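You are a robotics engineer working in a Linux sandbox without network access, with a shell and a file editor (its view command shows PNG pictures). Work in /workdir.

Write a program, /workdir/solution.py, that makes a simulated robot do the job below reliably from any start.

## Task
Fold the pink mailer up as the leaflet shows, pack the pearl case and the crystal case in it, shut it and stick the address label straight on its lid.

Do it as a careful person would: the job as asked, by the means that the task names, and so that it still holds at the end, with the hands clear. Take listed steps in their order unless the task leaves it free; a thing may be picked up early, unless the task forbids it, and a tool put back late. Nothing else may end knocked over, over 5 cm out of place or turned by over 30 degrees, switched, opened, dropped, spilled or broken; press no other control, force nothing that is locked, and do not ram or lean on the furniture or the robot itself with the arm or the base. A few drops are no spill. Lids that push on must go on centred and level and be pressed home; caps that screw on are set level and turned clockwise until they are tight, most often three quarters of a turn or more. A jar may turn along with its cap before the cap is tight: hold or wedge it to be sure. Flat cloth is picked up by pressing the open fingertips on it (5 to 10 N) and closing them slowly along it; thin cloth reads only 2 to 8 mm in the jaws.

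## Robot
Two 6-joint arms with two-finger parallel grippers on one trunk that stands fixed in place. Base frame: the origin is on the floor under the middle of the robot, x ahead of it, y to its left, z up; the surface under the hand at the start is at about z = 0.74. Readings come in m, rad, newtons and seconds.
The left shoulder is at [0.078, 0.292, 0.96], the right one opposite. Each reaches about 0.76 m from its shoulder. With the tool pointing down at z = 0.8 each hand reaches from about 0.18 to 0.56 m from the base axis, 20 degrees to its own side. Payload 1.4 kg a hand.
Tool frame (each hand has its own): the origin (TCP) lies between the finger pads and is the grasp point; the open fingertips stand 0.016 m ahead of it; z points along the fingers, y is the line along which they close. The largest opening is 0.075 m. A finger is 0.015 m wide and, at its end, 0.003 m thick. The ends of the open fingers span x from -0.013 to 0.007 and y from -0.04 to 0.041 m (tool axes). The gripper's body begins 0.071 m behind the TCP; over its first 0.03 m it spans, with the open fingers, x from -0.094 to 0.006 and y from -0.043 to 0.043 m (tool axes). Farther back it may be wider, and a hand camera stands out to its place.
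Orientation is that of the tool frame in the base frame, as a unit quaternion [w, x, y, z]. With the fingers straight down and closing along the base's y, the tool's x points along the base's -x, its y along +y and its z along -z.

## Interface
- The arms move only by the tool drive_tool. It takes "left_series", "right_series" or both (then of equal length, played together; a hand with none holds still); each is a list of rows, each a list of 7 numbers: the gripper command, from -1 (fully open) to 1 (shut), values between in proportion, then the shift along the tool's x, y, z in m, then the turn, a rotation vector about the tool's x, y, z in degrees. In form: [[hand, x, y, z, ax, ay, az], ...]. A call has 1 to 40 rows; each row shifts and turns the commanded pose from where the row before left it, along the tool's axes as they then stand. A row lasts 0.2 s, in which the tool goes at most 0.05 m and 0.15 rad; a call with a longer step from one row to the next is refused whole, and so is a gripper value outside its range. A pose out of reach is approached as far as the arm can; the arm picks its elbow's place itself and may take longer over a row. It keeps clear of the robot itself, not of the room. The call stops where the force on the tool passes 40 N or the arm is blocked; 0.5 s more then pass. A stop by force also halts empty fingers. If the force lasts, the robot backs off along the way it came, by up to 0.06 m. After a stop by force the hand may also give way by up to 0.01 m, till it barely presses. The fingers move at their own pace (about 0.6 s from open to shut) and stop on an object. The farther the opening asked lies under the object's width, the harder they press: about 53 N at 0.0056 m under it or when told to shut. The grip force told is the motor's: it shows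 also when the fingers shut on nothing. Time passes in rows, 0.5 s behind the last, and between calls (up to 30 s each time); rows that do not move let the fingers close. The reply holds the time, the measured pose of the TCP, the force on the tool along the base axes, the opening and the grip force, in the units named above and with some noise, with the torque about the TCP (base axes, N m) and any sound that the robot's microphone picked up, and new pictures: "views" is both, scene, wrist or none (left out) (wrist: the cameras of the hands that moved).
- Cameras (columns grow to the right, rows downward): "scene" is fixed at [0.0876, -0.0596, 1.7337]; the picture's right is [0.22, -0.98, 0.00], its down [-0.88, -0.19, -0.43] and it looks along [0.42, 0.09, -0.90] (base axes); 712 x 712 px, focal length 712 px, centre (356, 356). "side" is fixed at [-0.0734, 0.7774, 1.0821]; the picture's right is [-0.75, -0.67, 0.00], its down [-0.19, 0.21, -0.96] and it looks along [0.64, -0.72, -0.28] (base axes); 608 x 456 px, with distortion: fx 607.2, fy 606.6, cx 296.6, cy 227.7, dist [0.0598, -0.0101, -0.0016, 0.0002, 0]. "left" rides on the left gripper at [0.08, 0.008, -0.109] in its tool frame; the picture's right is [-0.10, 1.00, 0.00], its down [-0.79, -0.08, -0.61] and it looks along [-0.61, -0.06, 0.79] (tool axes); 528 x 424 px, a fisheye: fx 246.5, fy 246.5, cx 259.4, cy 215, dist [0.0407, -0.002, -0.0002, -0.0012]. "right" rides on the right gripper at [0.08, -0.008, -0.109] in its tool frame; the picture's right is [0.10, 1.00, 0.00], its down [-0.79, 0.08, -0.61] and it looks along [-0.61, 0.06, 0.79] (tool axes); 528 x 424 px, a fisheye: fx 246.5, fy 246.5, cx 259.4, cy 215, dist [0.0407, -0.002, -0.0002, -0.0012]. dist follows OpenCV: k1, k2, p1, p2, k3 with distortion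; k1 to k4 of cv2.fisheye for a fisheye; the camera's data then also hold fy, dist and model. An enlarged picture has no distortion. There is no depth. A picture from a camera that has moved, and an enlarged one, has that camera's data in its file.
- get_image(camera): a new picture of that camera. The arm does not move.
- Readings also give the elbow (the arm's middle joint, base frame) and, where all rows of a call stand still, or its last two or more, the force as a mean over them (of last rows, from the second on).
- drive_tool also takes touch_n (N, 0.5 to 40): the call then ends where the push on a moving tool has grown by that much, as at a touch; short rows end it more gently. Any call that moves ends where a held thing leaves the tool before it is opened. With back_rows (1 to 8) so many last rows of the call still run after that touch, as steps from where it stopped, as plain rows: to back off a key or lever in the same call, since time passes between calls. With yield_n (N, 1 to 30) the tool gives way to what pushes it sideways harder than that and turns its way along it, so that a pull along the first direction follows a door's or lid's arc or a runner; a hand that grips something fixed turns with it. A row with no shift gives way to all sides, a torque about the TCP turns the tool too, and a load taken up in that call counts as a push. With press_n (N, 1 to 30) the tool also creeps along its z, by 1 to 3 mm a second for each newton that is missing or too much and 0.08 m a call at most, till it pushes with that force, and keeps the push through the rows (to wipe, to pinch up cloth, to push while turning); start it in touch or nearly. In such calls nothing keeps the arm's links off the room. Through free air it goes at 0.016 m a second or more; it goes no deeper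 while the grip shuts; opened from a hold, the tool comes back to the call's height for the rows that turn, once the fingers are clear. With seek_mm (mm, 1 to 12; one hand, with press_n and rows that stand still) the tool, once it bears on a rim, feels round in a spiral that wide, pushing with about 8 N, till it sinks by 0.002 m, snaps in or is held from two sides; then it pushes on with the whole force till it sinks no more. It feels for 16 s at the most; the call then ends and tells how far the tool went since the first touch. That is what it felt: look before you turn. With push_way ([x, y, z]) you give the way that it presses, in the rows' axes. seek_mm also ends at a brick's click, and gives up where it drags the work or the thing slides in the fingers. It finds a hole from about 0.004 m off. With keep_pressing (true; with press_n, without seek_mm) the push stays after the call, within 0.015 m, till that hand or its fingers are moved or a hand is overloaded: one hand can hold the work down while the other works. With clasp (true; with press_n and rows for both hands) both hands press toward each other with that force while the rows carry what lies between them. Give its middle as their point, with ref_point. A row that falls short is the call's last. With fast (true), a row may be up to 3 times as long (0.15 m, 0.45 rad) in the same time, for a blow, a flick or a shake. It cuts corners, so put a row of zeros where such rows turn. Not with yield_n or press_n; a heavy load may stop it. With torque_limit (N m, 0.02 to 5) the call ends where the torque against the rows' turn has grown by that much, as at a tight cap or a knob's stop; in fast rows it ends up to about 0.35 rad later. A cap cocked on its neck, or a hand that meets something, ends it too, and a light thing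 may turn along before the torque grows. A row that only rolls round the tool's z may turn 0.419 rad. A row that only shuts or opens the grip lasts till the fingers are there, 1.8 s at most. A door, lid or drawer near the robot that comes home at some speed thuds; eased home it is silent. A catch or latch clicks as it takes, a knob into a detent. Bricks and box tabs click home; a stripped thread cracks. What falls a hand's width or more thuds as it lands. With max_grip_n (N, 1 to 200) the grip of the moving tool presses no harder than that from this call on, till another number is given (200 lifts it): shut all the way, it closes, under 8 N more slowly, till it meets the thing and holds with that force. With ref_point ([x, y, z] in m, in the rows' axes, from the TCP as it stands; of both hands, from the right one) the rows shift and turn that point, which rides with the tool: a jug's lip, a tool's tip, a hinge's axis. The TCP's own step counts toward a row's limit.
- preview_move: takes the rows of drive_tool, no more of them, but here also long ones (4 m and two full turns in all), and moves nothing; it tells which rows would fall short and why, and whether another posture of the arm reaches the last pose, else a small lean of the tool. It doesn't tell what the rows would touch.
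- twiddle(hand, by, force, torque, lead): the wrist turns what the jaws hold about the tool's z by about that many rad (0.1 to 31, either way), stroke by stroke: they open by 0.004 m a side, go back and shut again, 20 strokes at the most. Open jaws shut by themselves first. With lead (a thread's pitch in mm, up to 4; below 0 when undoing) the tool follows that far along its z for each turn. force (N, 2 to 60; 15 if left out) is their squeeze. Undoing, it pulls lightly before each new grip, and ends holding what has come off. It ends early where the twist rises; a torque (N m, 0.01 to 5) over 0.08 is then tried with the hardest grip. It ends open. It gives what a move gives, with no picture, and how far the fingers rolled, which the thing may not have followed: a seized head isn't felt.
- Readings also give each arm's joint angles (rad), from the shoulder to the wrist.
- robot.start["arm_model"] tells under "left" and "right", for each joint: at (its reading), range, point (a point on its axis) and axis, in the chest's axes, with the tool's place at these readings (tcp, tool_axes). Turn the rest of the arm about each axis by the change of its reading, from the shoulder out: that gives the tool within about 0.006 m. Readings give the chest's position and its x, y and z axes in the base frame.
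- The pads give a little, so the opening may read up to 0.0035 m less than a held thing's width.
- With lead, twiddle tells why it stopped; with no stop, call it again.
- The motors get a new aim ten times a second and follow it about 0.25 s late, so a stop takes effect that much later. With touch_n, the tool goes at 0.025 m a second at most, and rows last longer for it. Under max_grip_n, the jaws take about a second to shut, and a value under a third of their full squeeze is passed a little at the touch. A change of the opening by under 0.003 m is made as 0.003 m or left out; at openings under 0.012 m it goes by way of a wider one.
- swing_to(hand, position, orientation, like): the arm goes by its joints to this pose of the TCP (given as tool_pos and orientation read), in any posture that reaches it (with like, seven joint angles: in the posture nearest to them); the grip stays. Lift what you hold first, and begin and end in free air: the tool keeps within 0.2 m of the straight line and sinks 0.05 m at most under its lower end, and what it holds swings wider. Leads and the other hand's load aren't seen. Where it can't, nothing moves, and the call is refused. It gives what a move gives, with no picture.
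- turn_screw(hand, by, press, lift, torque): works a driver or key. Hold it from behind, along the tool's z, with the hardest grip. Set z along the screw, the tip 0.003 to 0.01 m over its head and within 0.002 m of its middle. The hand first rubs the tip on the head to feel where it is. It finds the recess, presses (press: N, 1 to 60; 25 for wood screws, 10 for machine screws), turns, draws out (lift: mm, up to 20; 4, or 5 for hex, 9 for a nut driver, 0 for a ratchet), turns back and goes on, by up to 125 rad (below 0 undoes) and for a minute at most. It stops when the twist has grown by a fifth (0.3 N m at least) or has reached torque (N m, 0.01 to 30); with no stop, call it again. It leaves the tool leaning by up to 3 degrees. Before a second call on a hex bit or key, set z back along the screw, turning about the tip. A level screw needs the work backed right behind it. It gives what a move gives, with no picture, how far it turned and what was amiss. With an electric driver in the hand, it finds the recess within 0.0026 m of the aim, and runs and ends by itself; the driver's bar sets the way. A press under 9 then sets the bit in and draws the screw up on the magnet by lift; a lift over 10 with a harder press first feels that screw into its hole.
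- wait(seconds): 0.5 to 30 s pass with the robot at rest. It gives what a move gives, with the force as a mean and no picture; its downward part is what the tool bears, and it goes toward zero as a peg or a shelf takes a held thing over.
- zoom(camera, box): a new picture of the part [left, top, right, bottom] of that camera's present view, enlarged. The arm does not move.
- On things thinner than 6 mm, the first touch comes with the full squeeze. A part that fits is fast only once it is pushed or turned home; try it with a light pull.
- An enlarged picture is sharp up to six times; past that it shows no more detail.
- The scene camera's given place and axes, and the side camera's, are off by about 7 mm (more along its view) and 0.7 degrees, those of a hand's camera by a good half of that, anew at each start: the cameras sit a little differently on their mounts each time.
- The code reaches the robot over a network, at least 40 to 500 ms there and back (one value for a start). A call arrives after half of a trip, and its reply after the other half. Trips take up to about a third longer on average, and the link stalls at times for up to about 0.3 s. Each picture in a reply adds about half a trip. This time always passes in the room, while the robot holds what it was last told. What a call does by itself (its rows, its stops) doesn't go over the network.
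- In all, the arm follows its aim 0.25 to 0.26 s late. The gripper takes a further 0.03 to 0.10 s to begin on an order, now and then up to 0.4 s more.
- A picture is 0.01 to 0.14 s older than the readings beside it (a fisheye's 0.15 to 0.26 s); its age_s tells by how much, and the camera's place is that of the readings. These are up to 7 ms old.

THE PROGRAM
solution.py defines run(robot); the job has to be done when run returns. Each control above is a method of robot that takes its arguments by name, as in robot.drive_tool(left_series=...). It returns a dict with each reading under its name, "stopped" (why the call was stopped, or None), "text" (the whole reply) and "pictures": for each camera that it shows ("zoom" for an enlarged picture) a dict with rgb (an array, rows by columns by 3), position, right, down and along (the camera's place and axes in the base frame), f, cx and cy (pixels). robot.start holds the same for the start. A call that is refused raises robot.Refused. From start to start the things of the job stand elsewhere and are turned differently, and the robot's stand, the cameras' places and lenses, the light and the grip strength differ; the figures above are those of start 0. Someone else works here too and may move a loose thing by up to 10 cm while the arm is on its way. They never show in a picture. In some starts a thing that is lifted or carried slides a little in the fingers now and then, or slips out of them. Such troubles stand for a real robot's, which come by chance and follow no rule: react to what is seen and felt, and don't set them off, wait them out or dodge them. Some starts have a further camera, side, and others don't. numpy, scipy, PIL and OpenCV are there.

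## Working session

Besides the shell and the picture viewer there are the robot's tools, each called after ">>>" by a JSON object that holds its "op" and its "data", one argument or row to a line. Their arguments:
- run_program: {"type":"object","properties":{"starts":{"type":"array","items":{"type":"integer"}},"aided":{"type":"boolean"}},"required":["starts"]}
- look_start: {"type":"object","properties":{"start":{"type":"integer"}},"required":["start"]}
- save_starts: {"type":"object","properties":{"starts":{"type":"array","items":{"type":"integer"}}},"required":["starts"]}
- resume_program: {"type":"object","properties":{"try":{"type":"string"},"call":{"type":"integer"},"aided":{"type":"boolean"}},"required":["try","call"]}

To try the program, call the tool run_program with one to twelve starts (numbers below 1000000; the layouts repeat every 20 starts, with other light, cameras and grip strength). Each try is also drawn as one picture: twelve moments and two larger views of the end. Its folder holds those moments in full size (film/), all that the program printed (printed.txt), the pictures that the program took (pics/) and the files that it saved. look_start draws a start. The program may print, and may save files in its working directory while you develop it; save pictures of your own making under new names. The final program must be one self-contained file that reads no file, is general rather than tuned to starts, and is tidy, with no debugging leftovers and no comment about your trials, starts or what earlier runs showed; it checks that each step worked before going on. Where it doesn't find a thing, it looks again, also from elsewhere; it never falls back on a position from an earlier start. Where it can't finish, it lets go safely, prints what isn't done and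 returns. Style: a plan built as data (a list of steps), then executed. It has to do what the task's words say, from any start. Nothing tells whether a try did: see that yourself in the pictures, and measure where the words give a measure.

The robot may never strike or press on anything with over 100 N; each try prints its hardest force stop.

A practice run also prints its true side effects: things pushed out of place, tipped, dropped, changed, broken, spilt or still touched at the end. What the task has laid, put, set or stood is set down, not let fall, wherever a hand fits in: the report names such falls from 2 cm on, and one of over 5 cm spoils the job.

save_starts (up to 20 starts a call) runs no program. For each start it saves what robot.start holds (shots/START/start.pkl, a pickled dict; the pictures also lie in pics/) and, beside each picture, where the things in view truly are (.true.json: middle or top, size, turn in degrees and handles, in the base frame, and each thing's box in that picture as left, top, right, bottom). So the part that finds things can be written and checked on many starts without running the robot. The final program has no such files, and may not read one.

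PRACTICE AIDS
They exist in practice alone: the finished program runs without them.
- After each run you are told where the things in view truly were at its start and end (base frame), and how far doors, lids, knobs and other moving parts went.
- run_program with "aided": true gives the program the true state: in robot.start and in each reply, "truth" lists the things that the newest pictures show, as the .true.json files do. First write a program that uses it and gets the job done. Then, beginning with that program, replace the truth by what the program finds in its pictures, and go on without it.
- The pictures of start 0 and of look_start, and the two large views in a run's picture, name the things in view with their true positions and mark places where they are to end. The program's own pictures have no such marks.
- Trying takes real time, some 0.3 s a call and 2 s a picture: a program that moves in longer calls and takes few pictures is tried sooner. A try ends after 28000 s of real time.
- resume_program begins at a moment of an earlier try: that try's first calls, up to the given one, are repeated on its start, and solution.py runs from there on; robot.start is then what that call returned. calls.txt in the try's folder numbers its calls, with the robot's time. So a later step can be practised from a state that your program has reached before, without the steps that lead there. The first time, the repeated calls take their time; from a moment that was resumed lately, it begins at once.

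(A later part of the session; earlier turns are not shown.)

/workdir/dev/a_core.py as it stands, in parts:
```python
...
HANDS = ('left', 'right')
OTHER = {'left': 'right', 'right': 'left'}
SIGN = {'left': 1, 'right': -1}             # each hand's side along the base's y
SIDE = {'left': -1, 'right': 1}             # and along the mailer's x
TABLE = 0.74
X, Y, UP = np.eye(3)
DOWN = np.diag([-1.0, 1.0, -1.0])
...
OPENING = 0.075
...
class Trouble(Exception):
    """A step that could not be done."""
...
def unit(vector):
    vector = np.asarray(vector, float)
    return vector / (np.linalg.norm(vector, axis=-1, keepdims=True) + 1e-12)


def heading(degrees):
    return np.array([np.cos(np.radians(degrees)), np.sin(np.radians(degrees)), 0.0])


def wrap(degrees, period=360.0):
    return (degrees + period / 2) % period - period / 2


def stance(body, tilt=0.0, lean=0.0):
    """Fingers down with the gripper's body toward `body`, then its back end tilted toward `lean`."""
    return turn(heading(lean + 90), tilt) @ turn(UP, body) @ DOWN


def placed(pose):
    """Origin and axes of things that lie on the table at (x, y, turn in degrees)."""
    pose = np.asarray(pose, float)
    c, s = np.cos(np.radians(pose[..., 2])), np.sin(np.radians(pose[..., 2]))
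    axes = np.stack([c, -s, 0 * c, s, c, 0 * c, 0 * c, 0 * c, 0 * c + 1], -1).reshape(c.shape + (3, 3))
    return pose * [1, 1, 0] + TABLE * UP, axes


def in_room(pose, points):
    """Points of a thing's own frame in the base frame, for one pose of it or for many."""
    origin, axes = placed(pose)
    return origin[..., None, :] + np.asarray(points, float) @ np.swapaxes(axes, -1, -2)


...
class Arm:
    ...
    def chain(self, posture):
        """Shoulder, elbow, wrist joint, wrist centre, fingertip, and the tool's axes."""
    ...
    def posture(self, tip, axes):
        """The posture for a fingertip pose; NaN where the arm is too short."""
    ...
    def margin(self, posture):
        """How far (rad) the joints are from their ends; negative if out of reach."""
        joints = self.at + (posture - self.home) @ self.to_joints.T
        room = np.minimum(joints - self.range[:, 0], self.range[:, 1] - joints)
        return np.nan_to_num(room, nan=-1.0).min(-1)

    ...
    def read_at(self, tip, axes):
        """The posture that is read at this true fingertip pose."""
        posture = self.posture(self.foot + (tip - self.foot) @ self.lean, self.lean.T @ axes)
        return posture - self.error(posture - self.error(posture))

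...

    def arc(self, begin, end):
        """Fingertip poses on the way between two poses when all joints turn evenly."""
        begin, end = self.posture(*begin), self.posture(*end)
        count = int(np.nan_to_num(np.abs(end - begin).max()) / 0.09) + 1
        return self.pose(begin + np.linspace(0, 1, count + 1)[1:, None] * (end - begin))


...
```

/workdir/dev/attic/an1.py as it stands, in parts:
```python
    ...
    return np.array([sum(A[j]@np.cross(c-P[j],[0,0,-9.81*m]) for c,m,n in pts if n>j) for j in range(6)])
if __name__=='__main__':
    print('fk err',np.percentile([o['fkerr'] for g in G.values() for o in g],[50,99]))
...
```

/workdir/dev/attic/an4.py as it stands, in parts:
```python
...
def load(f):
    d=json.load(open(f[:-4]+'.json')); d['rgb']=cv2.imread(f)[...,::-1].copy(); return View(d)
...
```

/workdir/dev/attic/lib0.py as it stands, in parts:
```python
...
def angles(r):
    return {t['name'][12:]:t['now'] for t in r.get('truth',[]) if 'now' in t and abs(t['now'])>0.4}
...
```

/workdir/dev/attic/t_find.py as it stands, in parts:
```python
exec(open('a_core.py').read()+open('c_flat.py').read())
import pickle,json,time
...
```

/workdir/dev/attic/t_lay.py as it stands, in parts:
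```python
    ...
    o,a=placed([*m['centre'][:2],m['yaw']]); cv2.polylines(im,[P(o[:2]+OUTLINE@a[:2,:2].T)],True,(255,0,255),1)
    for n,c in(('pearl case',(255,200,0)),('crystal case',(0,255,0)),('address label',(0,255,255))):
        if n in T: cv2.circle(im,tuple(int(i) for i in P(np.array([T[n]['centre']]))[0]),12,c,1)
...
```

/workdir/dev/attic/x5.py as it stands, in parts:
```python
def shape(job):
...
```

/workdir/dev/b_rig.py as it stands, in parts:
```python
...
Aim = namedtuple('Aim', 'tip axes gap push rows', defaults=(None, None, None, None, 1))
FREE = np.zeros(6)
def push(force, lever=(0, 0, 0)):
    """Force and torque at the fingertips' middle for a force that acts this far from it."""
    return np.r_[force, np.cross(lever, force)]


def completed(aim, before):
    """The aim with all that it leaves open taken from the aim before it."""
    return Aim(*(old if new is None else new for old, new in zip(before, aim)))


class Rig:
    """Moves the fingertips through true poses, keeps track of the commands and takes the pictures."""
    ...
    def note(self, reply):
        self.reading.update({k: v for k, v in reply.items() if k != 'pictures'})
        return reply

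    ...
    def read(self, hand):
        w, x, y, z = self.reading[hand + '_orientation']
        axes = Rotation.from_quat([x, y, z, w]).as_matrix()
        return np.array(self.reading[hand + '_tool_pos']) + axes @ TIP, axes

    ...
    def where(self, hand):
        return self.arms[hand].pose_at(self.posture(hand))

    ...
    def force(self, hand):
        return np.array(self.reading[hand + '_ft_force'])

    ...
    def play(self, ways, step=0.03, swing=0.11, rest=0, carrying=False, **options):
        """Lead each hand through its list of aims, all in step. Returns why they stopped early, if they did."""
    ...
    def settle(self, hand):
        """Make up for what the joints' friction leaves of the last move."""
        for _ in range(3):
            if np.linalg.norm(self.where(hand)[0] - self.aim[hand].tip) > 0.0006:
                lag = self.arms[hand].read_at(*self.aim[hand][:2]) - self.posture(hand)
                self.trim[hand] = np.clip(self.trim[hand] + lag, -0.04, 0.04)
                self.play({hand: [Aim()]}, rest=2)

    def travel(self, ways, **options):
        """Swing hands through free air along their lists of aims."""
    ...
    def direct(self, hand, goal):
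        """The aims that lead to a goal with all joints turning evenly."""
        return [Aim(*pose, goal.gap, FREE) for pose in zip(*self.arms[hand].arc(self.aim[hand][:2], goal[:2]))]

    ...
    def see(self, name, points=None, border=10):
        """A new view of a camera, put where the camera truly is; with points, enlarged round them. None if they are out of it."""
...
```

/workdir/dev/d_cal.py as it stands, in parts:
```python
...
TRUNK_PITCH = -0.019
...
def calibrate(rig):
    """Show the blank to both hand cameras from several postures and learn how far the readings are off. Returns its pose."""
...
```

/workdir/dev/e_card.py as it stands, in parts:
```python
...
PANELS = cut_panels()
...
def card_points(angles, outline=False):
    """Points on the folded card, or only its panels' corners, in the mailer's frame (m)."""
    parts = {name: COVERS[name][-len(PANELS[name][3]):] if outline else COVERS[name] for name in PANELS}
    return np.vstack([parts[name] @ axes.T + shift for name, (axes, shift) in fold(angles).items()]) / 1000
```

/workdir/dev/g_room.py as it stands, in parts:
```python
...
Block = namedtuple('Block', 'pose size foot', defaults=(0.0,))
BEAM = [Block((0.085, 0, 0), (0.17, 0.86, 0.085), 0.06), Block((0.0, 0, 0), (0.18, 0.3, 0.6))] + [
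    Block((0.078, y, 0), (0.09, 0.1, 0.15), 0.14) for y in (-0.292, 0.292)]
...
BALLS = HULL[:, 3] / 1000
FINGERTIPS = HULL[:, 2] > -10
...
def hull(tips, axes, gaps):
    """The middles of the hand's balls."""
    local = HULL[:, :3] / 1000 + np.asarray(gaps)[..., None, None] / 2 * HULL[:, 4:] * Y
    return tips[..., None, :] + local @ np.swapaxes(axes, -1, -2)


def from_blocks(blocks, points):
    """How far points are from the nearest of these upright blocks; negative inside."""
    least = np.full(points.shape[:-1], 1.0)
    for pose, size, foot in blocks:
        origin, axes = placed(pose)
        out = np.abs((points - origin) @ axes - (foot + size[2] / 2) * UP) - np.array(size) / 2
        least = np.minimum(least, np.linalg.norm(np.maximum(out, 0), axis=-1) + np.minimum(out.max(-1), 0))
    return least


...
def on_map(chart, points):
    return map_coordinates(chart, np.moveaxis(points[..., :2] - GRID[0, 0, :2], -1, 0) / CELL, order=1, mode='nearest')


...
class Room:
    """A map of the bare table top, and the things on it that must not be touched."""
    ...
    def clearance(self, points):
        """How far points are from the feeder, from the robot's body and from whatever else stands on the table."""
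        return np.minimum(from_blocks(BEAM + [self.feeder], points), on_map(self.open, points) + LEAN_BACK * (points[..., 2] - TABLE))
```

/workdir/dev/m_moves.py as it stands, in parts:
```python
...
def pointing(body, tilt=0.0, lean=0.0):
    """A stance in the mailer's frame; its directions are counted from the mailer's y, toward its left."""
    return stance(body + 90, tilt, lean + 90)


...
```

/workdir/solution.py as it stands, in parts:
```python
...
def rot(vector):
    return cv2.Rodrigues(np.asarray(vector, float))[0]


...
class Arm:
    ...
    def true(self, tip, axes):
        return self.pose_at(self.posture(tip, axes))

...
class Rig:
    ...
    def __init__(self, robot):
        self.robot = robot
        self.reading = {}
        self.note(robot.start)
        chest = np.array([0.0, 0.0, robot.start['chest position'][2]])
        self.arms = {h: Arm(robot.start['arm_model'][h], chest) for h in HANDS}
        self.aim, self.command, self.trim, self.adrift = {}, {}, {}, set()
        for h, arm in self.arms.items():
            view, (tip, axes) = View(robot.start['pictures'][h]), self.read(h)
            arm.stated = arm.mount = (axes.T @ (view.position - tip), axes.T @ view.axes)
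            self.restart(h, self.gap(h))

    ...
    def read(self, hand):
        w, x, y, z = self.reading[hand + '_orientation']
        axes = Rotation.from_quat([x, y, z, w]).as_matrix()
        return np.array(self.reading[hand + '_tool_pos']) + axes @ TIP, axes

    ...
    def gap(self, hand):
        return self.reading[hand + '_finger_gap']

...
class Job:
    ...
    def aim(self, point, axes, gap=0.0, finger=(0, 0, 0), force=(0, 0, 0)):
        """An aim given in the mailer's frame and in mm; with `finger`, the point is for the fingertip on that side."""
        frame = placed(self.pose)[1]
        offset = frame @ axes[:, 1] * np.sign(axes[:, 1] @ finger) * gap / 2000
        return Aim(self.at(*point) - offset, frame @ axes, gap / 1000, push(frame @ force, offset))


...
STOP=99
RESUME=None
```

```bash
cd /workdir/dev; cat > n_cases.py <<'E'


# ---------------------------------------------------------------- the cases

CASES = {'pearl case': (0.070, 0.042, 0.016), 'crystal case': (0.056, 0.046, 0.016)}
Grip = namedtuple('Grip', 'hand body lean width')
PACKING_LEAN = 35
CARRY = 85      # height at which a case passes over the tray's walls, mm


def grips(name, leans, across_length=False):
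    """Ways to hold a case by two sides, with the hand leaning along them."""
    length, width, _ = np.array(CASES[name]) * 1000
    bodies = {0: width, 180: width} | ({90: length, -90: length} if across_length and length < 60 else {})
    return [Grip(hand, body, lean, size) for lean in leans for hand in HANDS for body, size in bodies.items()]


def on_case(grip, height, opened=None, force=0, rows=1):
    gap = 0 if opened is None else min(grip.width + opened, 75)
    return aim((0, 0, 5 + height), stance(grip.body, grip.lean, grip.body + 180), gap, force=-force * UP, rows=rows)


def take(grip, floor=0):
    yield swing(grip.hand, on_case(grip, floor + 70, 22))
    yield go(grip.hand, on_case(grip, floor + 18, 22), rest=1, settle=True)
    yield go(grip.hand, on_case(grip, floor, 22), rest=2)
    yield go(grip.hand, on_case(grip, floor), rest=3, max_grip_n=45)
    yield Move('held', grip.hand, (), {'width': grip.width / 1000})
    yield go(grip.hand, on_case(grip, floor + 30), step=0.015, carrying=True)


def put(grip, floor=0, height=30):
    yield Move('swing', grip.hand, [on_case(grip, height)], {'carrying': True})
    yield go(grip.hand, on_case(grip, floor + 8), step=0.015, rest=1, settle=True, carrying=True)
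    yield go(grip.hand, on_case(grip, floor, rows=2), on_case(grip, floor, force=2), rest=2, carrying=True)
    yield Move('held', grip.hand, (), {'width': grip.width / 1000})
    yield leave(grip.hand, on_case(grip, floor), on_case(grip, floor, 9, rows=4), on_case(grip, floor + 20, 9), on_case(grip, 95, 9), step=0.02)
E
cat > p_job.py <<'E'


# ---------------------------------------------------------------- carrying moves out

AMPLE = 0.018       # more room than this is no better, m
STATIONS = np.array([(x, y, yaw) for x in np.arange(0.27, 0.45, 0.01) for y in np.arange(-0.14, 0.15, 0.02)
                     for yaw in range(-126, -53, 6)])
SPOTS = np.array([(x, y, 0) for x in np.arange(0.25, 0.66, 0.025) for y in np.arange(-0.55, 0.56, 0.025)])
DETOURS = [(0, 0, 0), (0, 0, 0.05), (0, 0.08, 0.05), (0, 0, 0.11), (0, 0.1, 0.11), (0.06, 0.1, 0.05), (0, 0.18, 0.06)]


def rehearse(moves):
    """The distinct fingertip poses that moves lead each hand through: tips, axes and gaps."""
    last, kept = {}, {}
    for move in moves:
        for one in move.aims:
            one = last[move.hand] = completed(one, last.get(move.hand, one))
            poses = kept.setdefault(move.hand, [])
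            if one.tip is not None and all(np.linalg.norm(one.tip - p.tip) + 0.06 * np.linalg.norm(one.axes - p.axes)
                                           + abs(one.gap - p.gap) / 2 > 0.008 for p in poses):
                poses.append(one)
    return {hand: [np.array(column) for column in zip(*poses)][:3] for hand, poses in kept.items() if poses}


def moved(one, pose):
    """An aim of a thing's own frame in the base frame."""
    origin, axes = placed(pose)
    changes = {'tip': lambda v: origin + axes @ v, 'axes': lambda v: axes @ v, 'push': lambda v: np.r_[axes @ v[:3], axes @ v[3:]]}
    return one._replace(**{key: change(getattr(one, key)) for key, change in changes.items() if getattr(one, key) is not None})


class Job:
    """What is known about the things, and the means to move among them."""

    def __init__(self, robot):
        self.rig = Rig(robot)
        self.poses = {}
        self.angles = dict.fromkeys(list(PANELS)[1:], 0.0)
        self.packed = set()
        self.room = None
        self.busy = {}      # the hands that touch something, with their last aims in that thing's frame

    def fingertip(self, hand):
        """Where a hand is in the mailer's frame."""
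        origin, axes = placed(self.poses['mailer'])
        return axes.T @ (self.rig.where(hand)[0] - origin)

    def blocks(self, but=None):
        """The cases that lie on the table."""
        return {name: Block(self.poses[name], size) for name, size in CASES.items() if name != but and name not in self.packed}

    def card(self):
        return cKDTree(in_room(self.poses['mailer'], card_points(self.angles)))

    def lookout(self, hand):
        return Aim(np.array([0.35, np.clip(self.poses['mailer'][1], -0.1, 0.1) + SIGN[hand] * 0.25, 0.94]), DOWN, OPENING)

    def leeway(self, hand, tips, axes, gaps, blocks=(), card=None):
        """By how much (m) each of these poses of a hand is within reach and clear of everything."""
        arm = self.rig.arms[hand]
        postures = arm.read_at(tips, axes)
        balls = hull(tips, axes, gaps)
        clear = np.fmin(self.room.clearance(balls), from_blocks(BEAM[:1], hull(*arm.pose(postures), gaps))) - 0.005
        clear = np.minimum(clear, from_blocks(blocks, balls))
        if card:
            clear = np.minimum(clear, card.query(balls, distance_upper_bound=0.08)[0])
        ends = balls[..., FINGERTIPS, :]
        footing = np.where(ends[..., 2] < TABLE + 0.008, on_map(self.room.top, ends) - 0.006, 1.0)
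        return np.min([(clear - BALLS).min(-1), footing.min(-1), 0.25 * (arm.margin(postures) - 0.03)], 0)

    def slack(self, aims, poses, blocks=(), card=None):
        """The least leeway of rehearsed aims, for each pose of the thing that they are meant for."""
        turns = placed(poses)[1][:, None]
        return np.min([self.leeway(hand, in_room(poses, tips), turns @ axes, gaps, blocks, card).min(1)
                       for hand, (tips, axes, gaps) in aims.items()], 0)

    def perform(self, moves, thing='mailer'):
        for verb, hand, aims, options in moves:
            for one in aims if verb != 'swing' else ():
                self.busy[hand] = completed(one, self.busy.get(hand, one))
            arguments = [hand, [moved(one, self.poses[thing]) for one in aims]] if hand else []
            getattr(self, verb)(*arguments, **options)

    def swing(self, hand, goals, rest=0, carrying=False):
        """Take the freest of a few ways to the goal."""
        rig, goal, card = self.rig, goals[0], self.card()
        start, blocks = rig.aim[hand], self.blocks(self.carried if carrying else None).values()
        tips, axes = rig.arms[hand].arc(start[:2], goal[:2], 0.04)
        if np.isnan(tips).any():
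            raise Trouble(f'a pose lies out of the {hand} arm\'s reach')
        bump = np.clip(2 * np.sin(np.linspace(0, np.pi, len(tips) + 1)[1:, None]), 0, 1)
        ways = [tips + bump * detour * [1, SIGN[hand], 1] for detour in DETOURS]
        gaps, other = np.full(len(tips), goal.gap), rig.aim[OTHER[hand]]

        def cost(way):
            room = np.minimum(self.leeway(hand, way, axes, gaps, blocks, card), apart(rig.arms, {hand: (way, axes, gaps), OTHER[hand]: other[:3]}))
            return np.sum(np.clip(AMPLE - room, 0, None) ** 2) + 2e-4 * np.abs(way - tips).max()

        way = [Aim(tip, turned, goal.gap, FREE) for tip, turned in zip(min(ways, key=cost), axes)]
        rig.travel({hand: way[(len(way) - 1) % 2::2]}, rest=rest, carrying=carrying)

    def go(self, hand, aims, settle=False, **options):
        stop = self.rig.play({hand: aims}, **options)
        if stop:
            raise Trouble(f'the {hand} hand was stopped: {stop}')
        if settle:
            self.rig.settle(hand)

    def leave(self, hand, aims, **options):
        if aims:
            self.go(hand, aims, **options)
        del self.busy[hand]
        self.swing(hand, [self.lookout(hand)], rest=2)

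    def hold(self, seconds):
        self.rig.note(self.rig.robot.wait(seconds=seconds))

    def held(self, hand, _, width):
        if abs(self.rig.gap(hand) + 0.002 - width) > 0.005:
            raise Trouble('the case is not in the fingers')

    def views(self, points):
        """What the free hands' cameras and the fixed ones show of these points."""
        free = [hand for hand in HANDS if hand not in self.busy]
        for hand in free:
            if np.linalg.norm(self.rig.aim[hand].tip - self.lookout(hand).tip) > 0.05:
                self.swing(hand, [self.lookout(hand)], rest=2)
        return [view for view in [self.rig.see(hand) for hand in free] + [self.rig.see(name, points) for name in self.rig.fixed] if view]

    def look(self, bent=None):
        self.angles.update(bent or {})
        self.track(self.views(in_room(self.poses['mailer'], card_points(self.angles, True))), bent or {})

    # ------------------------------------------------------------ making room for a step

    def lying(self, poses, blocks=()):
        """By how much the mailer, folded as it is, would keep clear of things and on the table at these poses."""
        points = card_points(self.angles)
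        points = in_room(poses, points[np.unique((points / 0.02).round(), axis=0, return_index=True)[1]])
        base = in_room(poses, card_points({}, True)[:4])
        clear = np.minimum(self.room.clearance(points), from_blocks(blocks, points))
        return np.minimum(clear.min(-1) - 0.008, on_map(self.room.top, base).min(-1) + 0.015)

    def rating(self, aims, poses, blocks=()):
        rating = self.lying(poses, blocks)
        fit = rating > min(-0.005, np.median(rating))
        if fit.any():
            rating[fit] = np.minimum(rating[fit], self.slack(aims, poses[fit], blocks))
        return np.where(fit, np.minimum(rating, AMPLE), -1.0)

    def route(self, goal):
        """Poses that lead the mailer to the goal, bulging as far as it takes to pass things by."""
        start, middle = self.poses['mailer'], np.array([[0, 0.043, 0]])
        spin = wrap(goal[2] - start[2])
        ends = in_room(np.array([start, goal]), middle)[:, 0]
        t = np.linspace(0, 1, int(max(abs(spin) / 5, np.linalg.norm(ends[1] - ends[0]) / 0.012)) + 3)[:, None]
        turned = start * UP + t * spin * UP
        straight = turned + ends[0] + t * (ends[1] - ends[0]) - in_room(turned, middle)[:, 0]
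        bulges = np.array([(x, y, 0) for x in np.arange(-0.08, 0.09, 0.02) for y in np.arange(-0.08, 0.09, 0.02)])
        routes = straight + np.sin(np.pi * t) * bulges[:, None]
        cost = (np.clip(0.01 - self.lying(routes), 0, None) ** 2).mean(1) + 2e-4 * np.linalg.norm(bulges, axis=1)
        return routes[cost.argmin()]

    def make_room(self, moves):
        """Shift the mailer, and any case that is in the way, till the moves can be made."""
        aims = rehearse(moves)
        for _ in range(8):
            here, blocks = self.poses['mailer'], self.blocks()
            if self.rating(aims, here[None], blocks.values())[0] >= 0:
                return
            poses = np.vstack([STATIONS, here])
            rating = self.rating(aims, poses, blocks.values())
            if not self.busy and rating.max() < 0.6 * AMPLE:
                rating = np.maximum(rating, self.rating(aims, poses) - 0.4 * AMPLE)
            far = np.abs(np.c_[poses[:, :2] - here[:2], poses[:, 1], wrap(poses[:, 2] + 90)]) @ [0.02, 0.02, 0.03, 0.00015]
            goal = poses[np.argmax(rating - far)]
            log('  room', here.round(3), '->', goal.round(3), f'rating {rating[np.argmax(rating - far)] * 1000:.0f}')
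            if self.rating(aims, goal[None])[0] < 0:
                break
            route = self.route(goal)
            swept = np.vstack([in_room(route, card_points(self.angles)).reshape(-1, 3)] + [
                hull(in_room(goal, tips), placed(goal)[1] @ axes, gaps).reshape(-1, 3) for tips, axes, gaps in aims.values()])
            crowding = [name for name, block in blocks.items() if from_blocks([block], swept).min() < 0.012]
            if crowding and not self.busy:
                self.stow(crowding, swept)
            else:
                self.drag(route)
            self.look()
        raise Trouble('there is no room to work on the mailer')

    def drag(self, route):
        """Slide the mailer along the route, as far as one hand can take it."""
        if self.busy:
            (hand, grip), = self.busy.items()
            self.go(hand, [moved(grip._replace(push=FREE), pose) for pose in route] + [moved(grip, route[-1])], step=0.008, rest=2)
            self.poses['mailer'] = route[-1]
            return
        options = [(hand, press) for press in self.presses() for hand in HANDS]
        room = np.array([self.slack({hand: [np.array([v]) for v in press[:3]]}, route) for hand, press in options])
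        reach = np.cumprod(room > 0, 1)
        best = np.argmax(reach.sum(1) + 20 * np.minimum(np.where(reach, room, 1).min(1), AMPLE) - 0.004 * np.arange(len(options)))
        (hand, press), route = options[best], route[:reach[best].sum()]
        if len(route) < 2:
            raise Trouble('no hand can slide the mailer')
        log('  drag', hand, (press.tip * 1000).round(), press.axes[:, 0].round(2), len(route), 'of', reach.shape[1])
        track = [moved(press, pose) for pose in route]
        ways = np.diff([one.tip for one in track], axis=0)
        ways /= np.hypot(np.linalg.norm(ways, axis=1), 0.0005 * np.diff(route[:, 2]))[:, None] + 1e-6

        def over(one, height, force=NONE, rows=1):
            return one._replace(tip=one.tip + height * UP, push=push(force), rows=rows)

        self.swing(hand, [over(track[0], 0.075)])
        self.go(hand, [over(track[0], 0.005), over(track[0], 0, rows=2), over(track[0], 0, -5 * UP)], rest=1)
        self.go(hand, [over(one, 0, 3.5 * way - 5 * UP) for one, way in zip(track, [ways[0], *ways])], step=0.008, swing=0.06, rest=2)
        self.poses['mailer'] = route[-1]
        self.go(hand, [over(track[-1], 0, -3 * UP), over(track[-1], 0), over(track[-1], 0.075)])
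        self.swing(hand, [self.lookout(hand)], rest=2)

    def presses(self):
        """Ways for two open fingertips to bear on the mailer, the better ones first."""
        def press(point, body, lean, height=1.6):
            return aim((*point, height + 6 * np.sin(np.radians(lean))), pointing(body, lean, body + 180), 66)

        if self.angles['lid'] > 45:
            return [press((0, 0), 0, lean, 54.5) for lean in (15, 0)]
        if self.angles['back'] > 45:
            return [press((0, 4), 0, PACKING_LEAN)]
        if max(self.angles.values()) > 45:
            return [press((0, y), 0, lean) for y in (0, 30) for lean in (10, 0, 20)]
        spots = [(0, 20), (0, 90), (0, 160), (-100, 0), (100, 0), (0, -50)]
        return [press(spot, body, lean) for spot in spots for lean in (0, 15) for body in (0, 90, -90, 180)]

    # ------------------------------------------------------------ moving the cases

    def ways_to_take(self, name, candidates):
        """Those of the grips by which the case can be taken, each with its leeway."""
        pose, blocks, card = self.poses[name][None], self.blocks(name).values(), self.card()
        rated = [(self.slack(rehearse(take(grip, 2)), pose, blocks, card)[0], grip) for grip in candidates]
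        return [(min(room, AMPLE), grip) for room, grip in rated if room > 0]

    def carry(self, name, grip, goal, floor=0, height=30):
        self.carried = name
        self.perform(take(grip), name)
        self.poses[name] = goal
        self.perform(put(grip, floor, height), name)

    def stow(self, names, swept):
        """Set one of these cases down well away from the swept points, where it will be easy to pack."""
        away = cKDTree(swept[swept[:, 2] < TABLE + 0.06, :2]).query(SPOTS[:, :2])[0]
        for name in names:
            blocks, places = self.blocks(name).values(), SPOTS + TABLE * UP
            free = np.min([on_map(self.room.top, places), self.room.clearance(places), from_blocks(blocks, places) - 0.02], 0)
            merit = np.minimum(away, 0.14) - 0.15 * np.linalg.norm(SPOTS[:, :2] - self.poses[name][:2], axis=1)
            spots = SPOTS[np.argsort(-np.where((free > 0.055) & (away > 0.055), merit, -1))[:30]]
            goals = (spots[:, None] + np.arange(0, 180, 20)[:, None] * UP).reshape(-1, 3)
            handy = np.max([self.slack(rehearse(take(grip)), goals, blocks) for grip in grips(name, [PACKING_LEAN])], 0)
            for _, grip in sorted(self.ways_to_take(name, grips(name, (20, 35, 5, 50), True)), key=lambda way: -way[0]):
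                both = np.concatenate([goals, goals + 180 * UP])
                room = np.minimum(self.slack(rehearse(put(grip)), both, blocks), np.tile(handy, 2))
                if room.max() > 0.005:
                    goal = both[np.argmax(np.minimum(room, AMPLE) - 0.0003 * np.tile(np.arange(len(goals)) // 9, 2))]
                    log('  stow', name, self.poses[name].round(3), grip, goal.round(3))
                    return self.carry(name, grip, goal)
        raise Trouble(f'the {names[0]} cannot be moved aside')


def pack(job, name, place):
    """Take a case and set it down on the tray's floor, `place` mm right of the middle."""
    def in_tray(grip):
        return np.r_[in_room(job.poses['mailer'], [(place / 1000, 0.004, 0)])[0, :2], job.poses['mailer'][2] + 90 - grip.body]

    for _ in range(4):
        job.make_room([go('left', *[aim((place, 4, z), pointing(0, PACKING_LEAN, 180), 55) for z in (7, CARRY)])])
        ways = [(min(room, job.slack(rehearse(put(grip, 1.6, CARRY)), in_tray(grip)[None])[0]), grip)
                for room, grip in job.ways_to_take(name, grips(name, [PACKING_LEAN]))]
        log('  pack', name, ways)
        if not ways or max(ways)[0] < 0:
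            job.stow([name], job.card().data)
        else:
            grip = max(ways)[1]
            job.carry(name, grip, in_tray(grip), 1.6, CARRY)
            job.packed.add(name)
        job.look()
        if name in job.packed:
            return
    raise Trouble(f'the {name} is not in the mailer')


# ---------------------------------------------------------------- the plan

def bend(job, wanted, moves, *arguments):
    """Make the moves, again if need be, till the creases are seen at the wanted angles: {crease: (least, usual, most)}."""
    for attempt in range(5):
        if all(least <= job.angles[name] <= most for name, (least, _, most) in wanted.items()):
            return
        if attempt < 4:
            job.make_room(moves(job, *arguments))
            job.perform(moves(job, *arguments))
            job.look({name: usual for name, (_, usual, _) in wanted.items()})
    raise Trouble('the card does not stay at the wanted angle')


def locked(hand):
    return {f'{hand} outer': (86, 90, 95), f'{hand} top': (80, 90, 100), f'{hand} inner': (80, 90, 100), 'back': (80, 89.4, 95)}


def measure(job):
    job.poses['mailer'] = calibrate(job.rig)


PLAN = [('measure the arms against the mailer', measure),
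        ('look round', lambda job: job.survey()),
        *[(f'loosen the {h} inner wall', bend, {f'{h} inner': (13, 19, 180)}, flip, h, f'{h} inner', 0, 0, 50) for h in HANDS],
        *[step for h in HANDS for step in (
            (f'lift the {h} back ear', bend, {f'{h} back ear': (6.5, 10, 180)}, flip, h, f'{h} back ear', 72, 0, 33),
            (f'fold the {h} back ear', bend, {f'{h} back ear': (88, 98, 125)}, sweep, h, f'{h} back ear', 74, 0, 25, 163,
             (-SIDE[h] * 45, -20), pointing(0, 15, SIDE[h] * 90), 1.2))],
        ('lift the front wall', bend, {'front': (6, 9, 180)}, flip, 'left', 'front', -60, -90, 32),
        ('raise the front wall', bend, {'front': (80, 87, 95)}, sweep, 'left', 'front', -60, -90, 12, 146, (50, 12), pointing(0, 20, -90), 2.5),
        *[(f'fold the {h} front ear', bend, {f'{h} front ear': (86, 98, 135)}, fold_front_ear, h) for h in HANDS[::-1]],
        ('lift the back wall', bend, {'back': (22, 32, 95)}, lift_back),
        ('lock the left side wall', bend, locked('left'), lock_left),
        ('lock the right side wall', bend, locked('right'), lock_right),
        ('pack the crystal case', pack, 'crystal case', 30),
        ('pack the pearl case', pack, 'pearl case', -30),
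        *[(f'fold the {h} wing', bend, {f'{h} wing': (83, 91, 100)}, fold_wing, h) for h in HANDS[::-1]],
        ('fold the tuck flap', bend, {'tuck': (52, 62, 130)}, fold_tuck),
        ('shut the lid', bend, {'lid': (85, 90, 95)}, shut)]
E
python3 - <<'E'
s=open('a_core.py').read()
s=s.replace("def arc(self, begin, end):","def arc(self, begin, end, step=0.09):").replace(".max()) / 0.09) + 1",".max()) / step) + 1")
open('a_core.py','w').write(s)
s=open('g_room.py').read()
s=s.replace('''def from_blocks(''','''def apart(arms, poses):
    """How far the two hands and wrists are from each other at these poses: {hand: (tips, axes, gaps)}."""
    balls = []
    for hand, (tips, axes, gaps) in poses.items():
        (_, _, joint, wrist, _), _ = arms[hand].chain(arms[hand].posture(tips, axes))
        motor = unit(np.cross(wrist - joint, np.cross(UP, wrist - arms[hand].foot)))
        balls.append(np.concatenate([hull(tips, axes, gaps), np.stack([joint, wrist, wrist + 0.07 * motor], -2)], -2))
    radii = np.r_[BALLS, 0.038, 0.036, 0.036]
    gaps = np.linalg.norm(balls[0][..., None, :] - balls[1][..., None, :, :], axis=-1) - radii[:, None] - radii
    return np.nan_to_num(gaps, nan=1.0).min((-1, -2))


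def from_blocks(''',1)
open('g_room.py','w').write(s)
E
cat > y_dev.py <<'E'

# ================================================================ dev harness
import pickle, os, traceback, sys, base64, zlib, time
np.set_printoptions(precision=4,suppress=True,linewidth=220)
_LOG=[None]; _P=[None]; DRY=globals().get('DRY'); VERB=[1]
def log(*a):
    if _LOG[0] is None: _LOG[0]=open('log.txt','a')
    print(f'[{_P[0].n if _P[0] else 0}]',*a,file=_LOG[0],flush=True)
def pname(n): return n.replace('pink mailer ','').replace(' wall top',' top').replace(' wall','').replace('lid wing','wing').replace(' flap','').replace('pink ','')
class Proxy:
    def __init__(s,r,n=0): s.r=r; s.n=n; s.start=r.start; s.Refused=r.Refused; s.T={}; s.seen={}; s.eat(r.start)
    def eat(s,rep):
        for t in rep.get('truth',[]): s.T[pname(t['name'])]=t; s.seen[pname(t['name'])]=s.n
    def __getattr__(s,k):
        f=getattr(s.r,k)
        def g(**kw):
            s.n+=1; rep=f(**kw); s.eat(rep)
            extra=[l for l in rep['text'].split('\n') if l and not l.startswith(('left_','right_','time','chest','left joints','right joints','stops so far'))]
            if k=='drive_tool' and (extra or rep['stopped']): log('  !!',str(extra)[:200])
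            return rep
        return g
def short(n): return ''.join(w[0] for w in n.split()) if n!='tuck' else 'tk'
def tpose(n): t=_P[0].T[n]; return np.array([*t['centre'][:2],t['yaw']],float)
def tang(since): return {n:t['now'] for n,t in _P[0].T.items() if 'now' in t and _P[0].seen[n]>=since}
def fa(A): return ' '.join(f'{short(n)}={a:.0f}' for n,a in sorted(A.items()) if abs(a)>1.5)
def both(job,tag=''):
    if 'mailer' not in job.poses: return
    o,a=placed(job.poses['mailer']); m=_P[0].T.get('mailer'); out=[]; f=lambda v,n=0:','.join(f'{x:.{n}f}' for x in v)
    for h in job.busy:
        p,R=job.rig.where(h); out.append(f"{h[0].upper()} {f(a.T@(p-o)*1000)} e {f(a.T@(p-job.rig.aim[h].tip)*1000)} F {f(a.T@job.rig.force(h),1)} g{job.rig.gap(h)*1000:.0f}")
    ap=apart(job.rig.arms,{h:job.rig.aim[h][:3] for h in HANDS})
    log('    .',tag,' | '.join(out),f'apart {ap*1000:.0f}' if ap<0.03 else '','|',m and f"box {f(a.T@(np.array(m['centre'])-o)*1000)} {wrap(m['yaw']-job.poses['mailer'][2]):.0f} t{m['tilt']}",fa(tang(_P[0].n-1)))
_go=Job.go
def go_(s,h,aims,**k):
    try: _go(s,h,aims,**k)
    finally: both(s,h[0])
Job.go=go_
_see=Rig.see
def see_(s,name,*a,**k):
    v=_see(s,name,*a,**k)
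    if v: v.call=_P[0].n; v.name=name
    return v
Rig.see=see_
def meta(v): return {k:x for k,x in v.__dict__.items() if k in('position','axes','focal','centre','model','dist','size','call','name')}
def record(kind,job,views,**more):
    A=tang(min([v.call for v in views]+[_P[0].n]))
    pickle.dump(dict(kind=kind,views=[meta(v) for v in views],pose=job.poses['mailer'],angles=dict(job.angles),tangles=A,truth={n:t for n,t in _P[0].T.items() if 'now' not in t},busy=list(job.busy),step=STEP[0],**more),open('looks.pkl','ab')); return A
def truth_track(s,views,bent):
    if DRY: return
    A=record('look',s,views,bent=bent); s.angles.update(A); e=tpose('mailer')-s.poses['mailer']; s.poses['mailer']=tpose('mailer')
    for n in CASES: s.poses[n]=tpose(n)
    log('  look',s.poses['mailer'].round(3),f'off {e[0]*1000:.0f},{e[1]*1000:.0f},{wrap(e[2]):.0f}',fa({n:s.angles[n] for n in bent}),'unseen '+str([n for n in bent if n not in A]) if any(n not in A for n in bent) else '')
def truth_survey(s):
    rig=s.rig; views=[rig.see(h) for h in HANDS]+[rig.see(n) for n in rig.lenses if n not in HANDS]
    rig.travel({h:rig.direct(h,s.lookout(h)) for h in HANDS},rest=3); views+=[rig.see(h) for h in HANDS]
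    record('survey',s,views); l=tpose('address label')
    s.room=Room(views,s.poses['mailer'],Block(l+0.0428*heading(l[2]+90),(0.12,0.118,0.075))); s.poses['label']=l
    for n in CASES: s.poses[n]=tpose(n)
def dump(job,i):
    r=job.rig.robot; job.rig.robot=None
    d=job.__dict__|{'busy':{h:tuple(a) for h,a in job.busy.items()},'room':job.room and {k:(tuple(v) if k=='feeder' else (v*1000).clip(-120,120).round().astype(np.int8)) for k,v in job.room.__dict__.items()},'rig':job.rig.__dict__|{'arms':{h:a.__dict__ for h,a in job.rig.arms.items()},'aim':{h:tuple(a) for h,a in job.rig.aim.items()},'lenses':{k:v.__dict__|{'rgb':None} for k,v in job.rig.lenses.items()}}}
    pickle.dump((d,i,r.n,r.T),open(f'ck_{i:02d}.pkl','wb')); job.rig.robot=r
def make(cls,d): o=cls.__new__(cls); o.__dict__.update(d); return o
def restore(d,robot):
    job=make(Job,d); job.rig=make(Rig,d['rig']); job.rig.arms={h:make(Arm,a) for h,a in d['rig']['arms'].items()}; job.rig.robot=robot
    job.rig.aim={h:Aim(*a) for h,a in job.rig.aim.items()}; job.busy={h:Aim(*a) for h,a in job.busy.items()}; job.rig.lenses={k:make(View,v) for k,v in job.rig.lenses.items()}
    job.room=d['room'] and make(Room,{k:(Block(*v) if k=='feeder' else v/1000.) for k,v in d['room'].items()}); return job
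STEP=[0]
def run(robot):
    first=0
    if RESUME:
        d,first,n,T=pickle.loads(zlib.decompress(base64.b64decode(RESUME))); _P[0]=robot=Proxy(robot,n); robot.seen=dict.fromkeys(T,0)|robot.seen; robot.T=T|robot.T; job=restore(d,robot)
    else:
        _P[0]=robot=Proxy(robot); job=Job(robot)
    try:
        for i,(name,fn,*args) in enumerate(PLAN):
            if i<first: continue
            if i>=STOP: break
            STEP[0]=i; log('=== step',i,name,f'cpu {time.process_time():.0f}'); fn(job,*args); dump(job,i+1)
        log('END OK')
    except Exception:
        t=traceback.format_exc().split('\n'); log('Traceback',' < '.join(l.strip()[18:].split(', ',1)[-1] for l in t[::-1] if l.startswith('  File'))[:190],t[-2])
E
cat > x_truth.py <<'E'
Job.track=truth_track; Job.survey=truth_survey
E
./bld -s 2 x_truth.py
```

```text
built 83063
```

```bash
cd /workdir/dev; cat > dry <<'E'
#!/usr/bin/env python3
"""dry [-v] layouts..: run solution.py against a mock robot that tracks perfectly (log in /tmp/dryN/log.txt)"""
import sys,os,pickle,copy,json,glob,numpy as np,zlib,base64,time
from scipy.spatial.transform import Rotation as Ro
class M:
    class Refused(Exception): pass
    def __init__(s):
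        s.start=dict(S); s.r={k:v for k,v in S.items() if k!='pictures'}; s.width=None
        if G['RESUME']: s.r.update(pickle.loads(zlib.decompress(base64.b64decode(G['RESUME'])))[0]['rig']['reading'])
        else: s.start['truth']=[t for f in glob.glob(f'/workdir/shots/{L}/pics/*.true.json') for t in json.load(open(f))['things']]
    def rep(s,**k): return dict(s.r,text='',stopped=None,**k)
    def drive_tool(s,**k):
        for h in('left','right'):
            if h+'_series' not in k: continue
            w,x,y,z=s.r[h+'_orientation']; R=Ro.from_quat([x,y,z,w]).as_matrix(); p=np.array(s.r[h+'_tool_pos'])
            assert len(k[h+'_series'])<=40
            for row in k[h+'_series']:
                assert np.linalg.norm(row[1:4])<=0.05 and np.linalg.norm(row[4:])<=8.59,row
                p=p+R@row[1:4]; R=R@Ro.from_rotvec(row[4:],degrees=True).as_matrix()
            x,y,z,w=Ro.from_matrix(R).as_quat(); s.r[h+'_orientation']=[w,x,y,z]; s.r[h+'_tool_pos']=list(p); s.r[h+'_finger_gap']=(1-row[0])*0.0375
        return s.rep(pictures={})
    def get_image(s,camera): return s.rep(pictures={camera:S['pictures'][camera]})
    def zoom(s,camera,box): return s.rep(pictures={'zoom':S['pictures'][camera]})
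    def swing_to(s,hand,position,orientation,like=None): s.r[hand+'_orientation']=orientation; s.r[hand+'_tool_pos']=position; return s.rep()
    def wait(s,seconds): return s.rep()
    def preview_move(s,**k): return s.rep()
def survey(job):
    g=type('g',(),G); job.poses['mailer']=g.tpose('mailer'); l=g.tpose('address label'); job.poses['label']=l
    for n in g.CASES: job.poses[n]=g.tpose(n)
    job.room=g.Room(list(job.rig.lenses.values()),job.poses['mailer'],g.Block(l+0.0428*g.heading(l[2]+90),(0.12,0.118,0.075)))
    for a in job.rig.arms.values(): a.lean=g.rot([0,g.TRUNK_PITCH,0])
    job.rig.travel({h:job.rig.direct(h,job.lookout(h)) for h in g.HANDS})
src=open('/workdir/solution.py').read()
for L in [int(a) for a in sys.argv[1:] if a!='-v'] or [15]:
    os.makedirs(f'/tmp/dry{L}',exist_ok=True); os.chdir(f'/tmp/dry{L}'); os.system('rm -f ./*')
    G={'__name__':'sol','DRY':True}; exec(compile(src,'solution.py','exec'),G); S=pickle.load(open(f'/workdir/shots/{L}/start.pkl','rb'))
    G['PLAN'][:2]=[('m',lambda j:0),('s',survey)]; G['Job'].held=lambda *a,**k:0; G['Job'].track=lambda *a,**k:0; G['Job'].glance=lambda *a,**k:0; t0=time.time()
    G['run'](M()); t=open('log.txt').read(); out=[]
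    for l in t.split('\n'):
        w=l.split()
        if '=== step' in l: st=w[3]
        elif ' room ' in l: p=np.array(l.split('->')[1].split('rating')[0].strip(' []').split(),float); out.append(f'{st}:{p[0]*100:.0f},{p[1]*100:.0f},{p[2]:.0f}r{w[-1]}')
        elif ' stow ' in l: out.append('S'+w[2][0])
    print(L,' '.join(out),f'{time.time()-t0:.0f}s',t[t.index('Traceback'):][:300].strip() if 'Traceback' in t else 'ok')
E
./bld x_truth.py; ./dry 15; grep apart /tmp/dry15/log.txt | awk '{for(i=1;i<=NF;i++) if($i=="apart") printf "%s%s ",$1,$(i+1)}'
```

```text
built 83064
15 6:32,0,-90r18 8:34,0,-90r18 9:38,0,-90r17 8s ok
[108]8 [165]19 [185]28 [186]28 [187]28 [188]28 [214]21 [215]13 [216]12 [217]12 [218]12 [219]21 [220]18 [256]20 [270]20 
```

```bash
cd /workdir/dev; (./dry 0 1 2 3 4 5 6 7 8 9 > /tmp/a.txt &  ./dry 10 11 12 13 14 16 17 18 19 > /tmp/b.txt; wait); cat /tmp/a.txt /tmp/b.txt | cut -c1-260
```

```text
0 2:41,4,-90r18 3:35,0,-90r18 4s Traceback line 324, in play < line 1309, in go < line 1570, in go_ < line 1288, in perform < line 1505, in bend < line 1614, in run sol.Trouble: a pose lies out of the left arm's reach
1 2:32,-4,-102r18 Sp 2:30,0,-90r18 5:30,0,-78r18 7:30,0,-102r18 8:34,0,-108r18 9:36,0,-126r18 10:34,-6,-90r18 13:40,-4,-90r18 20s ok
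2 2:32,-4,-108r11 Sp 2:32,-4,-108r18 3:32,-6,-90r18 4:28,-6,-90r18 8s Traceback line 324, in play < line 1309, in go < line 1570, in go_ < line 1288, in perform < line 1505, in bend < line 1614, in run sol.Trouble: a pose lies out of the left arm's reach
3 2:37,2,-90r18 3:35,0,-90r18 4s Traceback line 324, in play < line 1309, in go < line 1570, in go_ < line 1288, in perform < line 1505, in bend < line 1614, in run sol.Trouble: a pose lies out of the left arm's reach
4 2:36,0,-96r18 Sp 2:36,0,-96r18 3s Traceback line 324, in play < line 1309, in go < line 1570, in go_ < line 1288, in perform < line 1505, in bend < line 1614, in run sol.Trouble: a pose lies out of the left arm's reach
5 3:31,0,-90r18 8:33,-2,-120r16 9:36,-6,-126r15 10:32,-4,-78r18 11:32,0,-102r18 12:33,0,-90r17 13:40,-4,-90r18 14:37,10,-90r18 Sl 19s Traceback line 1471, in stow < line 1485, in pack < line 1614, in run sol.Trouble: the pearl case cannot be moved aside
6 2:34,0,-90r18 9:37,0,-120r18 10:36,0,-90r18 13:40,0,-96r18 Sc 14s ok
10 2:30,-4,-96r17 2s Traceback line 324, in play < line 1309, in go < line 1570, in go_ < line 1288, in perform < line 1505, in bend < line 1614, in run sol.Trouble: a pose lies out of the left arm's reach
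11 3:29,4,-78r11 Sp 3:29,4,-78r18 7:32,4,-84r11 8:34,0,-102r18 9:37,0,-120r18 10:33,4,-90r7 13:40,0,-102r17 14:43,14,-90r18 Sp 19:43,0,-90r18 20:40,0,-90r18 25s okTraceback (most recent call last):
  File "/workdir/dev/./dry", line 42, in <module>
    elif ' room ' in l: p=np.array(l.split('->')[1].split('rating')[0].strip(' []').split(),float); out.append(f'{st}:{p[0]*100:.0f},{p[1]*100:.0f},{p[2]:.0f}r{w[-1]}')
                                   ~~~~~~~~~~~~~^^^
IndexError: list index out of range
Traceback (most recent call last):
  File "/workdir/dev/./dry", line 42, in <module>
    elif ' room ' in l: p=np.array(l.split('->')[1].split('rating')[0].strip(' []').split(),float); out.append(f'{st}:{p[0]*100:.0f},{p[1]*100:.0f},{p[2]:.0f}r{w[-1]}')
                                   ~~~~~~~~~~~~~^^^
IndexError: list index out of range
```

```bash
cd /workdir/dev; python3 - <<'E'
s=open('p_job.py').read()
a=s.index("def rehearse"); b=s.index("def moved")
s=s[:a]+'''def rehearse(moves):
    """The fingertip poses that moves lead each hand through, thinned out: tips, axes and gaps."""
    last, kept = {}, {}
    for move in moves:
        for i, one in enumerate(move.aims, 1):
            one = last[move.hand] = completed(one, last.get(move.hand, one))
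            poses = kept.setdefault(move.hand, [])
            least = 0.002 if i == len(move.aims) else 0.01
            if all(np.linalg.norm(one.tip - p.tip) + 0.1 * np.linalg.norm(one.axes - p.axes) + abs(one.gap - p.gap) > least for p in poses):
                poses.append(one)
    return {hand: [np.array(column) for column in list(zip(*poses))[:3]] for hand, poses in kept.items()}


'''+s[b:]
s=s.replace("AMPLE = 0.018","AMPLE = 0.014").replace("0.03, 0.00015]","0.03, 0.0002]")
open('p_job.py','w').write(s)
s=open('dry').read().replace("' room ' in l:","'  room ' in l:").replace("' stow ' in l","'  stow ' in l")
open('dry','w').write(s)
E
./bld x_truth.py; ./dry 0; tail -4 /tmp/dry0/log.txt | cut -c1-200; cat > off.py <<'E'
import glob,pickle,os,json
os.chdir('/workdir/dev')
exec(''.join(open(f).read() for f in sorted(glob.glob('[a-s]_*.py'))+['y_dev.py']))
def log(*a): print(*a)
def shot(L):
    S=pickle.load(open(f'/workdir/shots/{L}/start.pkl','rb')); S['truth']=[t for f in glob.glob(f'/workdir/shots/{L}/pics/*.true.json') for t in json.load(open(f))['things']]
    class R: start=S; Refused=Exception
    _P[0]=Proxy(R); job=Job(_P[0]); job.poses['mailer']=tpose('mailer'); l=job.poses['label']=tpose('address label')
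    for n in CASES: job.poses[n]=tpose(n)
    job.room=Room(list(job.rig.lenses.values()),job.poses['mailer'],Block(l+0.0428*heading(l[2]+90),(0.12,0.118,0.075)))
    for a in job.rig.arms.values(): a.lean=rot([0,TRUNK_PITCH,0])
    return job
def ck(run,i):
    d=pickle.load(open(glob.glob(f'/workdir/runs/{run}*')[0]+f'/ck_{i:02d}.pkl','rb')); return restore(d[0],None)
E
cat > t1.py <<'E'
exec(open('off.py').read())
job=shot(13); xs=np.arange(.30,.45,.01)
for h in HANDS:
  for place in(30,-30):
    A=rehearse([go(h, *[aim((place, 4, z), pointing(0, PACKING_LEAN, 180), 55) for z in (7, CARRY)])])
    print(h,place,(job.slack(A,np.c_[xs,0*xs,0*xs-90])*1000).round())
E
python3 t1.py
```

```text
built 83068
0 2:39,2,-90r14 3:36,0,-90r14 4:33,0,-90r14 9:38,0,-90r14 9s Traceback line 1226, in <genexpr> < line 1226, in rehearse < line 1372, in make_room < line 1504, in bend < line 1614, in run TypeError: unsupported operand type(s) for -: 'NoneType' and 'NoneType'
[163]     . r L -49,-60,19 e -7,-6,-6 F -0.7,0.5,0.4 g0 | R 90,56,28 e 1,-2,-2 F 0.5,1.4,0.8 g0  | box -32,67,1 9 t0 
[164]     . r L -49,-60,19 e -7,-6,-6 F -0.7,0.5,0.4 g0 | R 89,58,90 e 0,-0,-0 F 0.5,1.4,0.8 g20  | box -32,67,1 9 t0 
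[166] === step 13 lock the left side wall cpu 10
[166] Traceback line 1226, in <genexpr> < line 1226, in rehearse < line 1372, in make_room < line 1504, in bend < line 1614, in run TypeError: unsupported operand type(s) for -: 'NoneType' and 'NoneTy
left 30 [-34. -28. -18.  -8.   2.  12.  22.  33.  43.  53.  63.  73.  83.  93. 103. 113.]
left -30 [-33. -28. -18.  -8.   2.  13.  23.  33.  43.  53.  63.  73.  83.  93. 103. 113.]
right 30 [-33. -28. -18.  -8.   2.  13.  23.  33.  43.  53.  63.  73.  83.  93. 103. 113.]
right -30 [-34. -28. -18.  -8.   2.  12.  22.  33.  43.  53.  63.  73.  83.  93. 103. 113.]
```

```bash
cd /workdir/dev; python3 - <<'E'
s=open('p_job.py').read()
s=s.replace("def rehearse(moves):","def rehearse(moves, before=()):").replace("last, kept = {}, {}","last, kept = dict(before), {}").replace("aims = rehearse(moves)\n","aims = rehearse(moves, self.busy)\n")
open('p_job.py','w').write(s)
E
cat > dryall <<'E'
#!/bin/bash
(./dry 0 1 2 3 4 5 6 7 8 9 > /tmp/a.txt 2>&1 &  ./dry 10 11 12 13 14 15 16 17 18 19 > /tmp/b.txt 2>&1; wait); cat /tmp/a.txt /tmp/b.txt | sed 's/Traceback.*in run//' | cut -c1-260
E
chmod +x dryall; ./bld x_truth.py; ./dryall
```

```text
built 83100
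0 2:39,2,-90r14 3:36,0,-90r14 4:33,0,-90r14 9:38,0,-90r14 13s ok
1 2:30,-4,-96r14 2s  sol.Trouble: a pose lies out of the left arm's reach
2 2:36,-2,-102r8 Sp 2:30,-6,-108r14 3:30,-6,-90r14 4:27,-4,-84r14 5:32,-6,-90r14 8:34,-6,-90r14 9:38,-8,-90r14 11:36,-8,-84r14 13:40,-12,-96r14 23s ok
3 2:37,2,-90r14 3:36,0,-90r14 4:33,0,-90r14 7:33,0,-96r14 9:38,0,-90r14 13s ok
4 2:35,0,-96r14 Sp 2:35,0,-96r14 4:31,-2,-90r14 8:34,-2,-90r14 9:38,-2,-102r14 10:37,0,-66r14 11:36,0,-90r14 13:39,-2,-90r14 14:42,6,-90r14 19:42,0,-90r14 20:40,0,-90r14 28s ok
5 3:31,0,-90r14 8:33,0,-90r9 9:36,-6,-126r14 10:33,-2,-84r14 11:33,0,-96r14 13:39,-2,-90r14 14:39,8,-84r14 Sp 19:39,0,-90r14 22s ok
6 2:31,-2,-90r14 8:34,0,-90r14 9:37,0,-114r14 10:37,0,-90r14 13:39,-2,-90r14 Sc 17s ok
7 2:30,0,-90r8 Sp 2:27,-6,-108r13 Sc 2:30,-2,-90r14 5:30,-4,-78r14 7:31,0,-96r13 8:32,0,-126r12 9:34,4,-126r-2 15s  sol.Trouble: there is no room to work on the mailer
8 3:34,0,-90r14 9:38,0,-90r14 9s ok
9 2:30,0,-90r14 5:31,0,-84r14 8:33,-2,-126r14 9:35,-8,-126r1 10:32,4,-84r12 11:32,0,-102r14 12:31,0,-84r14 13:39,-4,-90r14 14:38,8,-90r14 Sc 21s  sol.Trouble: the pearl case cannot be moved aside
10 2:29,-2,-96r14 3:30,-4,-90r14 3s  sol.Trouble: a pose lies out of the left arm's reach
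11 3:29,4,-84r8 Sp 3:29,4,-84r14 5:32,0,-90r14 7:33,2,-78r12 9:37,0,-114r14 10:33,4,-90r7 13:40,0,-102r14 14:39,14,-90r14 19:39,0,-90r14 25s ok
12 2:30,0,-90r14 5:31,0,-84r14 8:32,4,-126r12 9:35,14,-126r2 Sp 9:35,14,-126r2 Sc 9:35,14,-126r8 10:32,4,-84r13 11:32,4,-102r14 12:31,2,-84r14 13:40,4,-102r14 14:36,8,-90r14 31s ok
13 2:33,0,-90r14 8:36,0,-96r14 9:38,-2,-90r14 9s ok
14 3:36,0,-90r14 4:33,0,-90r14 9:38,0,-90r14 11s ok
15 6:32,0,-90r14 8:34,0,-90r14 9:38,0,-90r14 9s ok
16  0s  sol.Trouble: a pose lies out of the right arm's reach
17 2:30,-2,-90r14 5:31,-2,-84r14 8:33,-2,-120r14 9:35,-2,-126r8 10:31,0,-78r10 11:31,0,-102r10 12:31,-2,-84r14 13:39,-4,-90r14 14:39,10,-90r14 23s  sol.Trouble: the pearl case cannot be moved aside
18 2:28,-2,-108r14 3:32,-4,-96r11 4:27,-4,-102r14 5:29,-10,-72r14 Sp 5:32,0,-90r14 7:31,0,-96r14 8:34,2,-90r14 9:37,2,-90r2 13:40,0,-96r14 Sc 21s ok
19 2:30,0,-90r14 5:32,0,-90r14 8:34,0,-90r14 9:38,0,-90r14 12s ok
```

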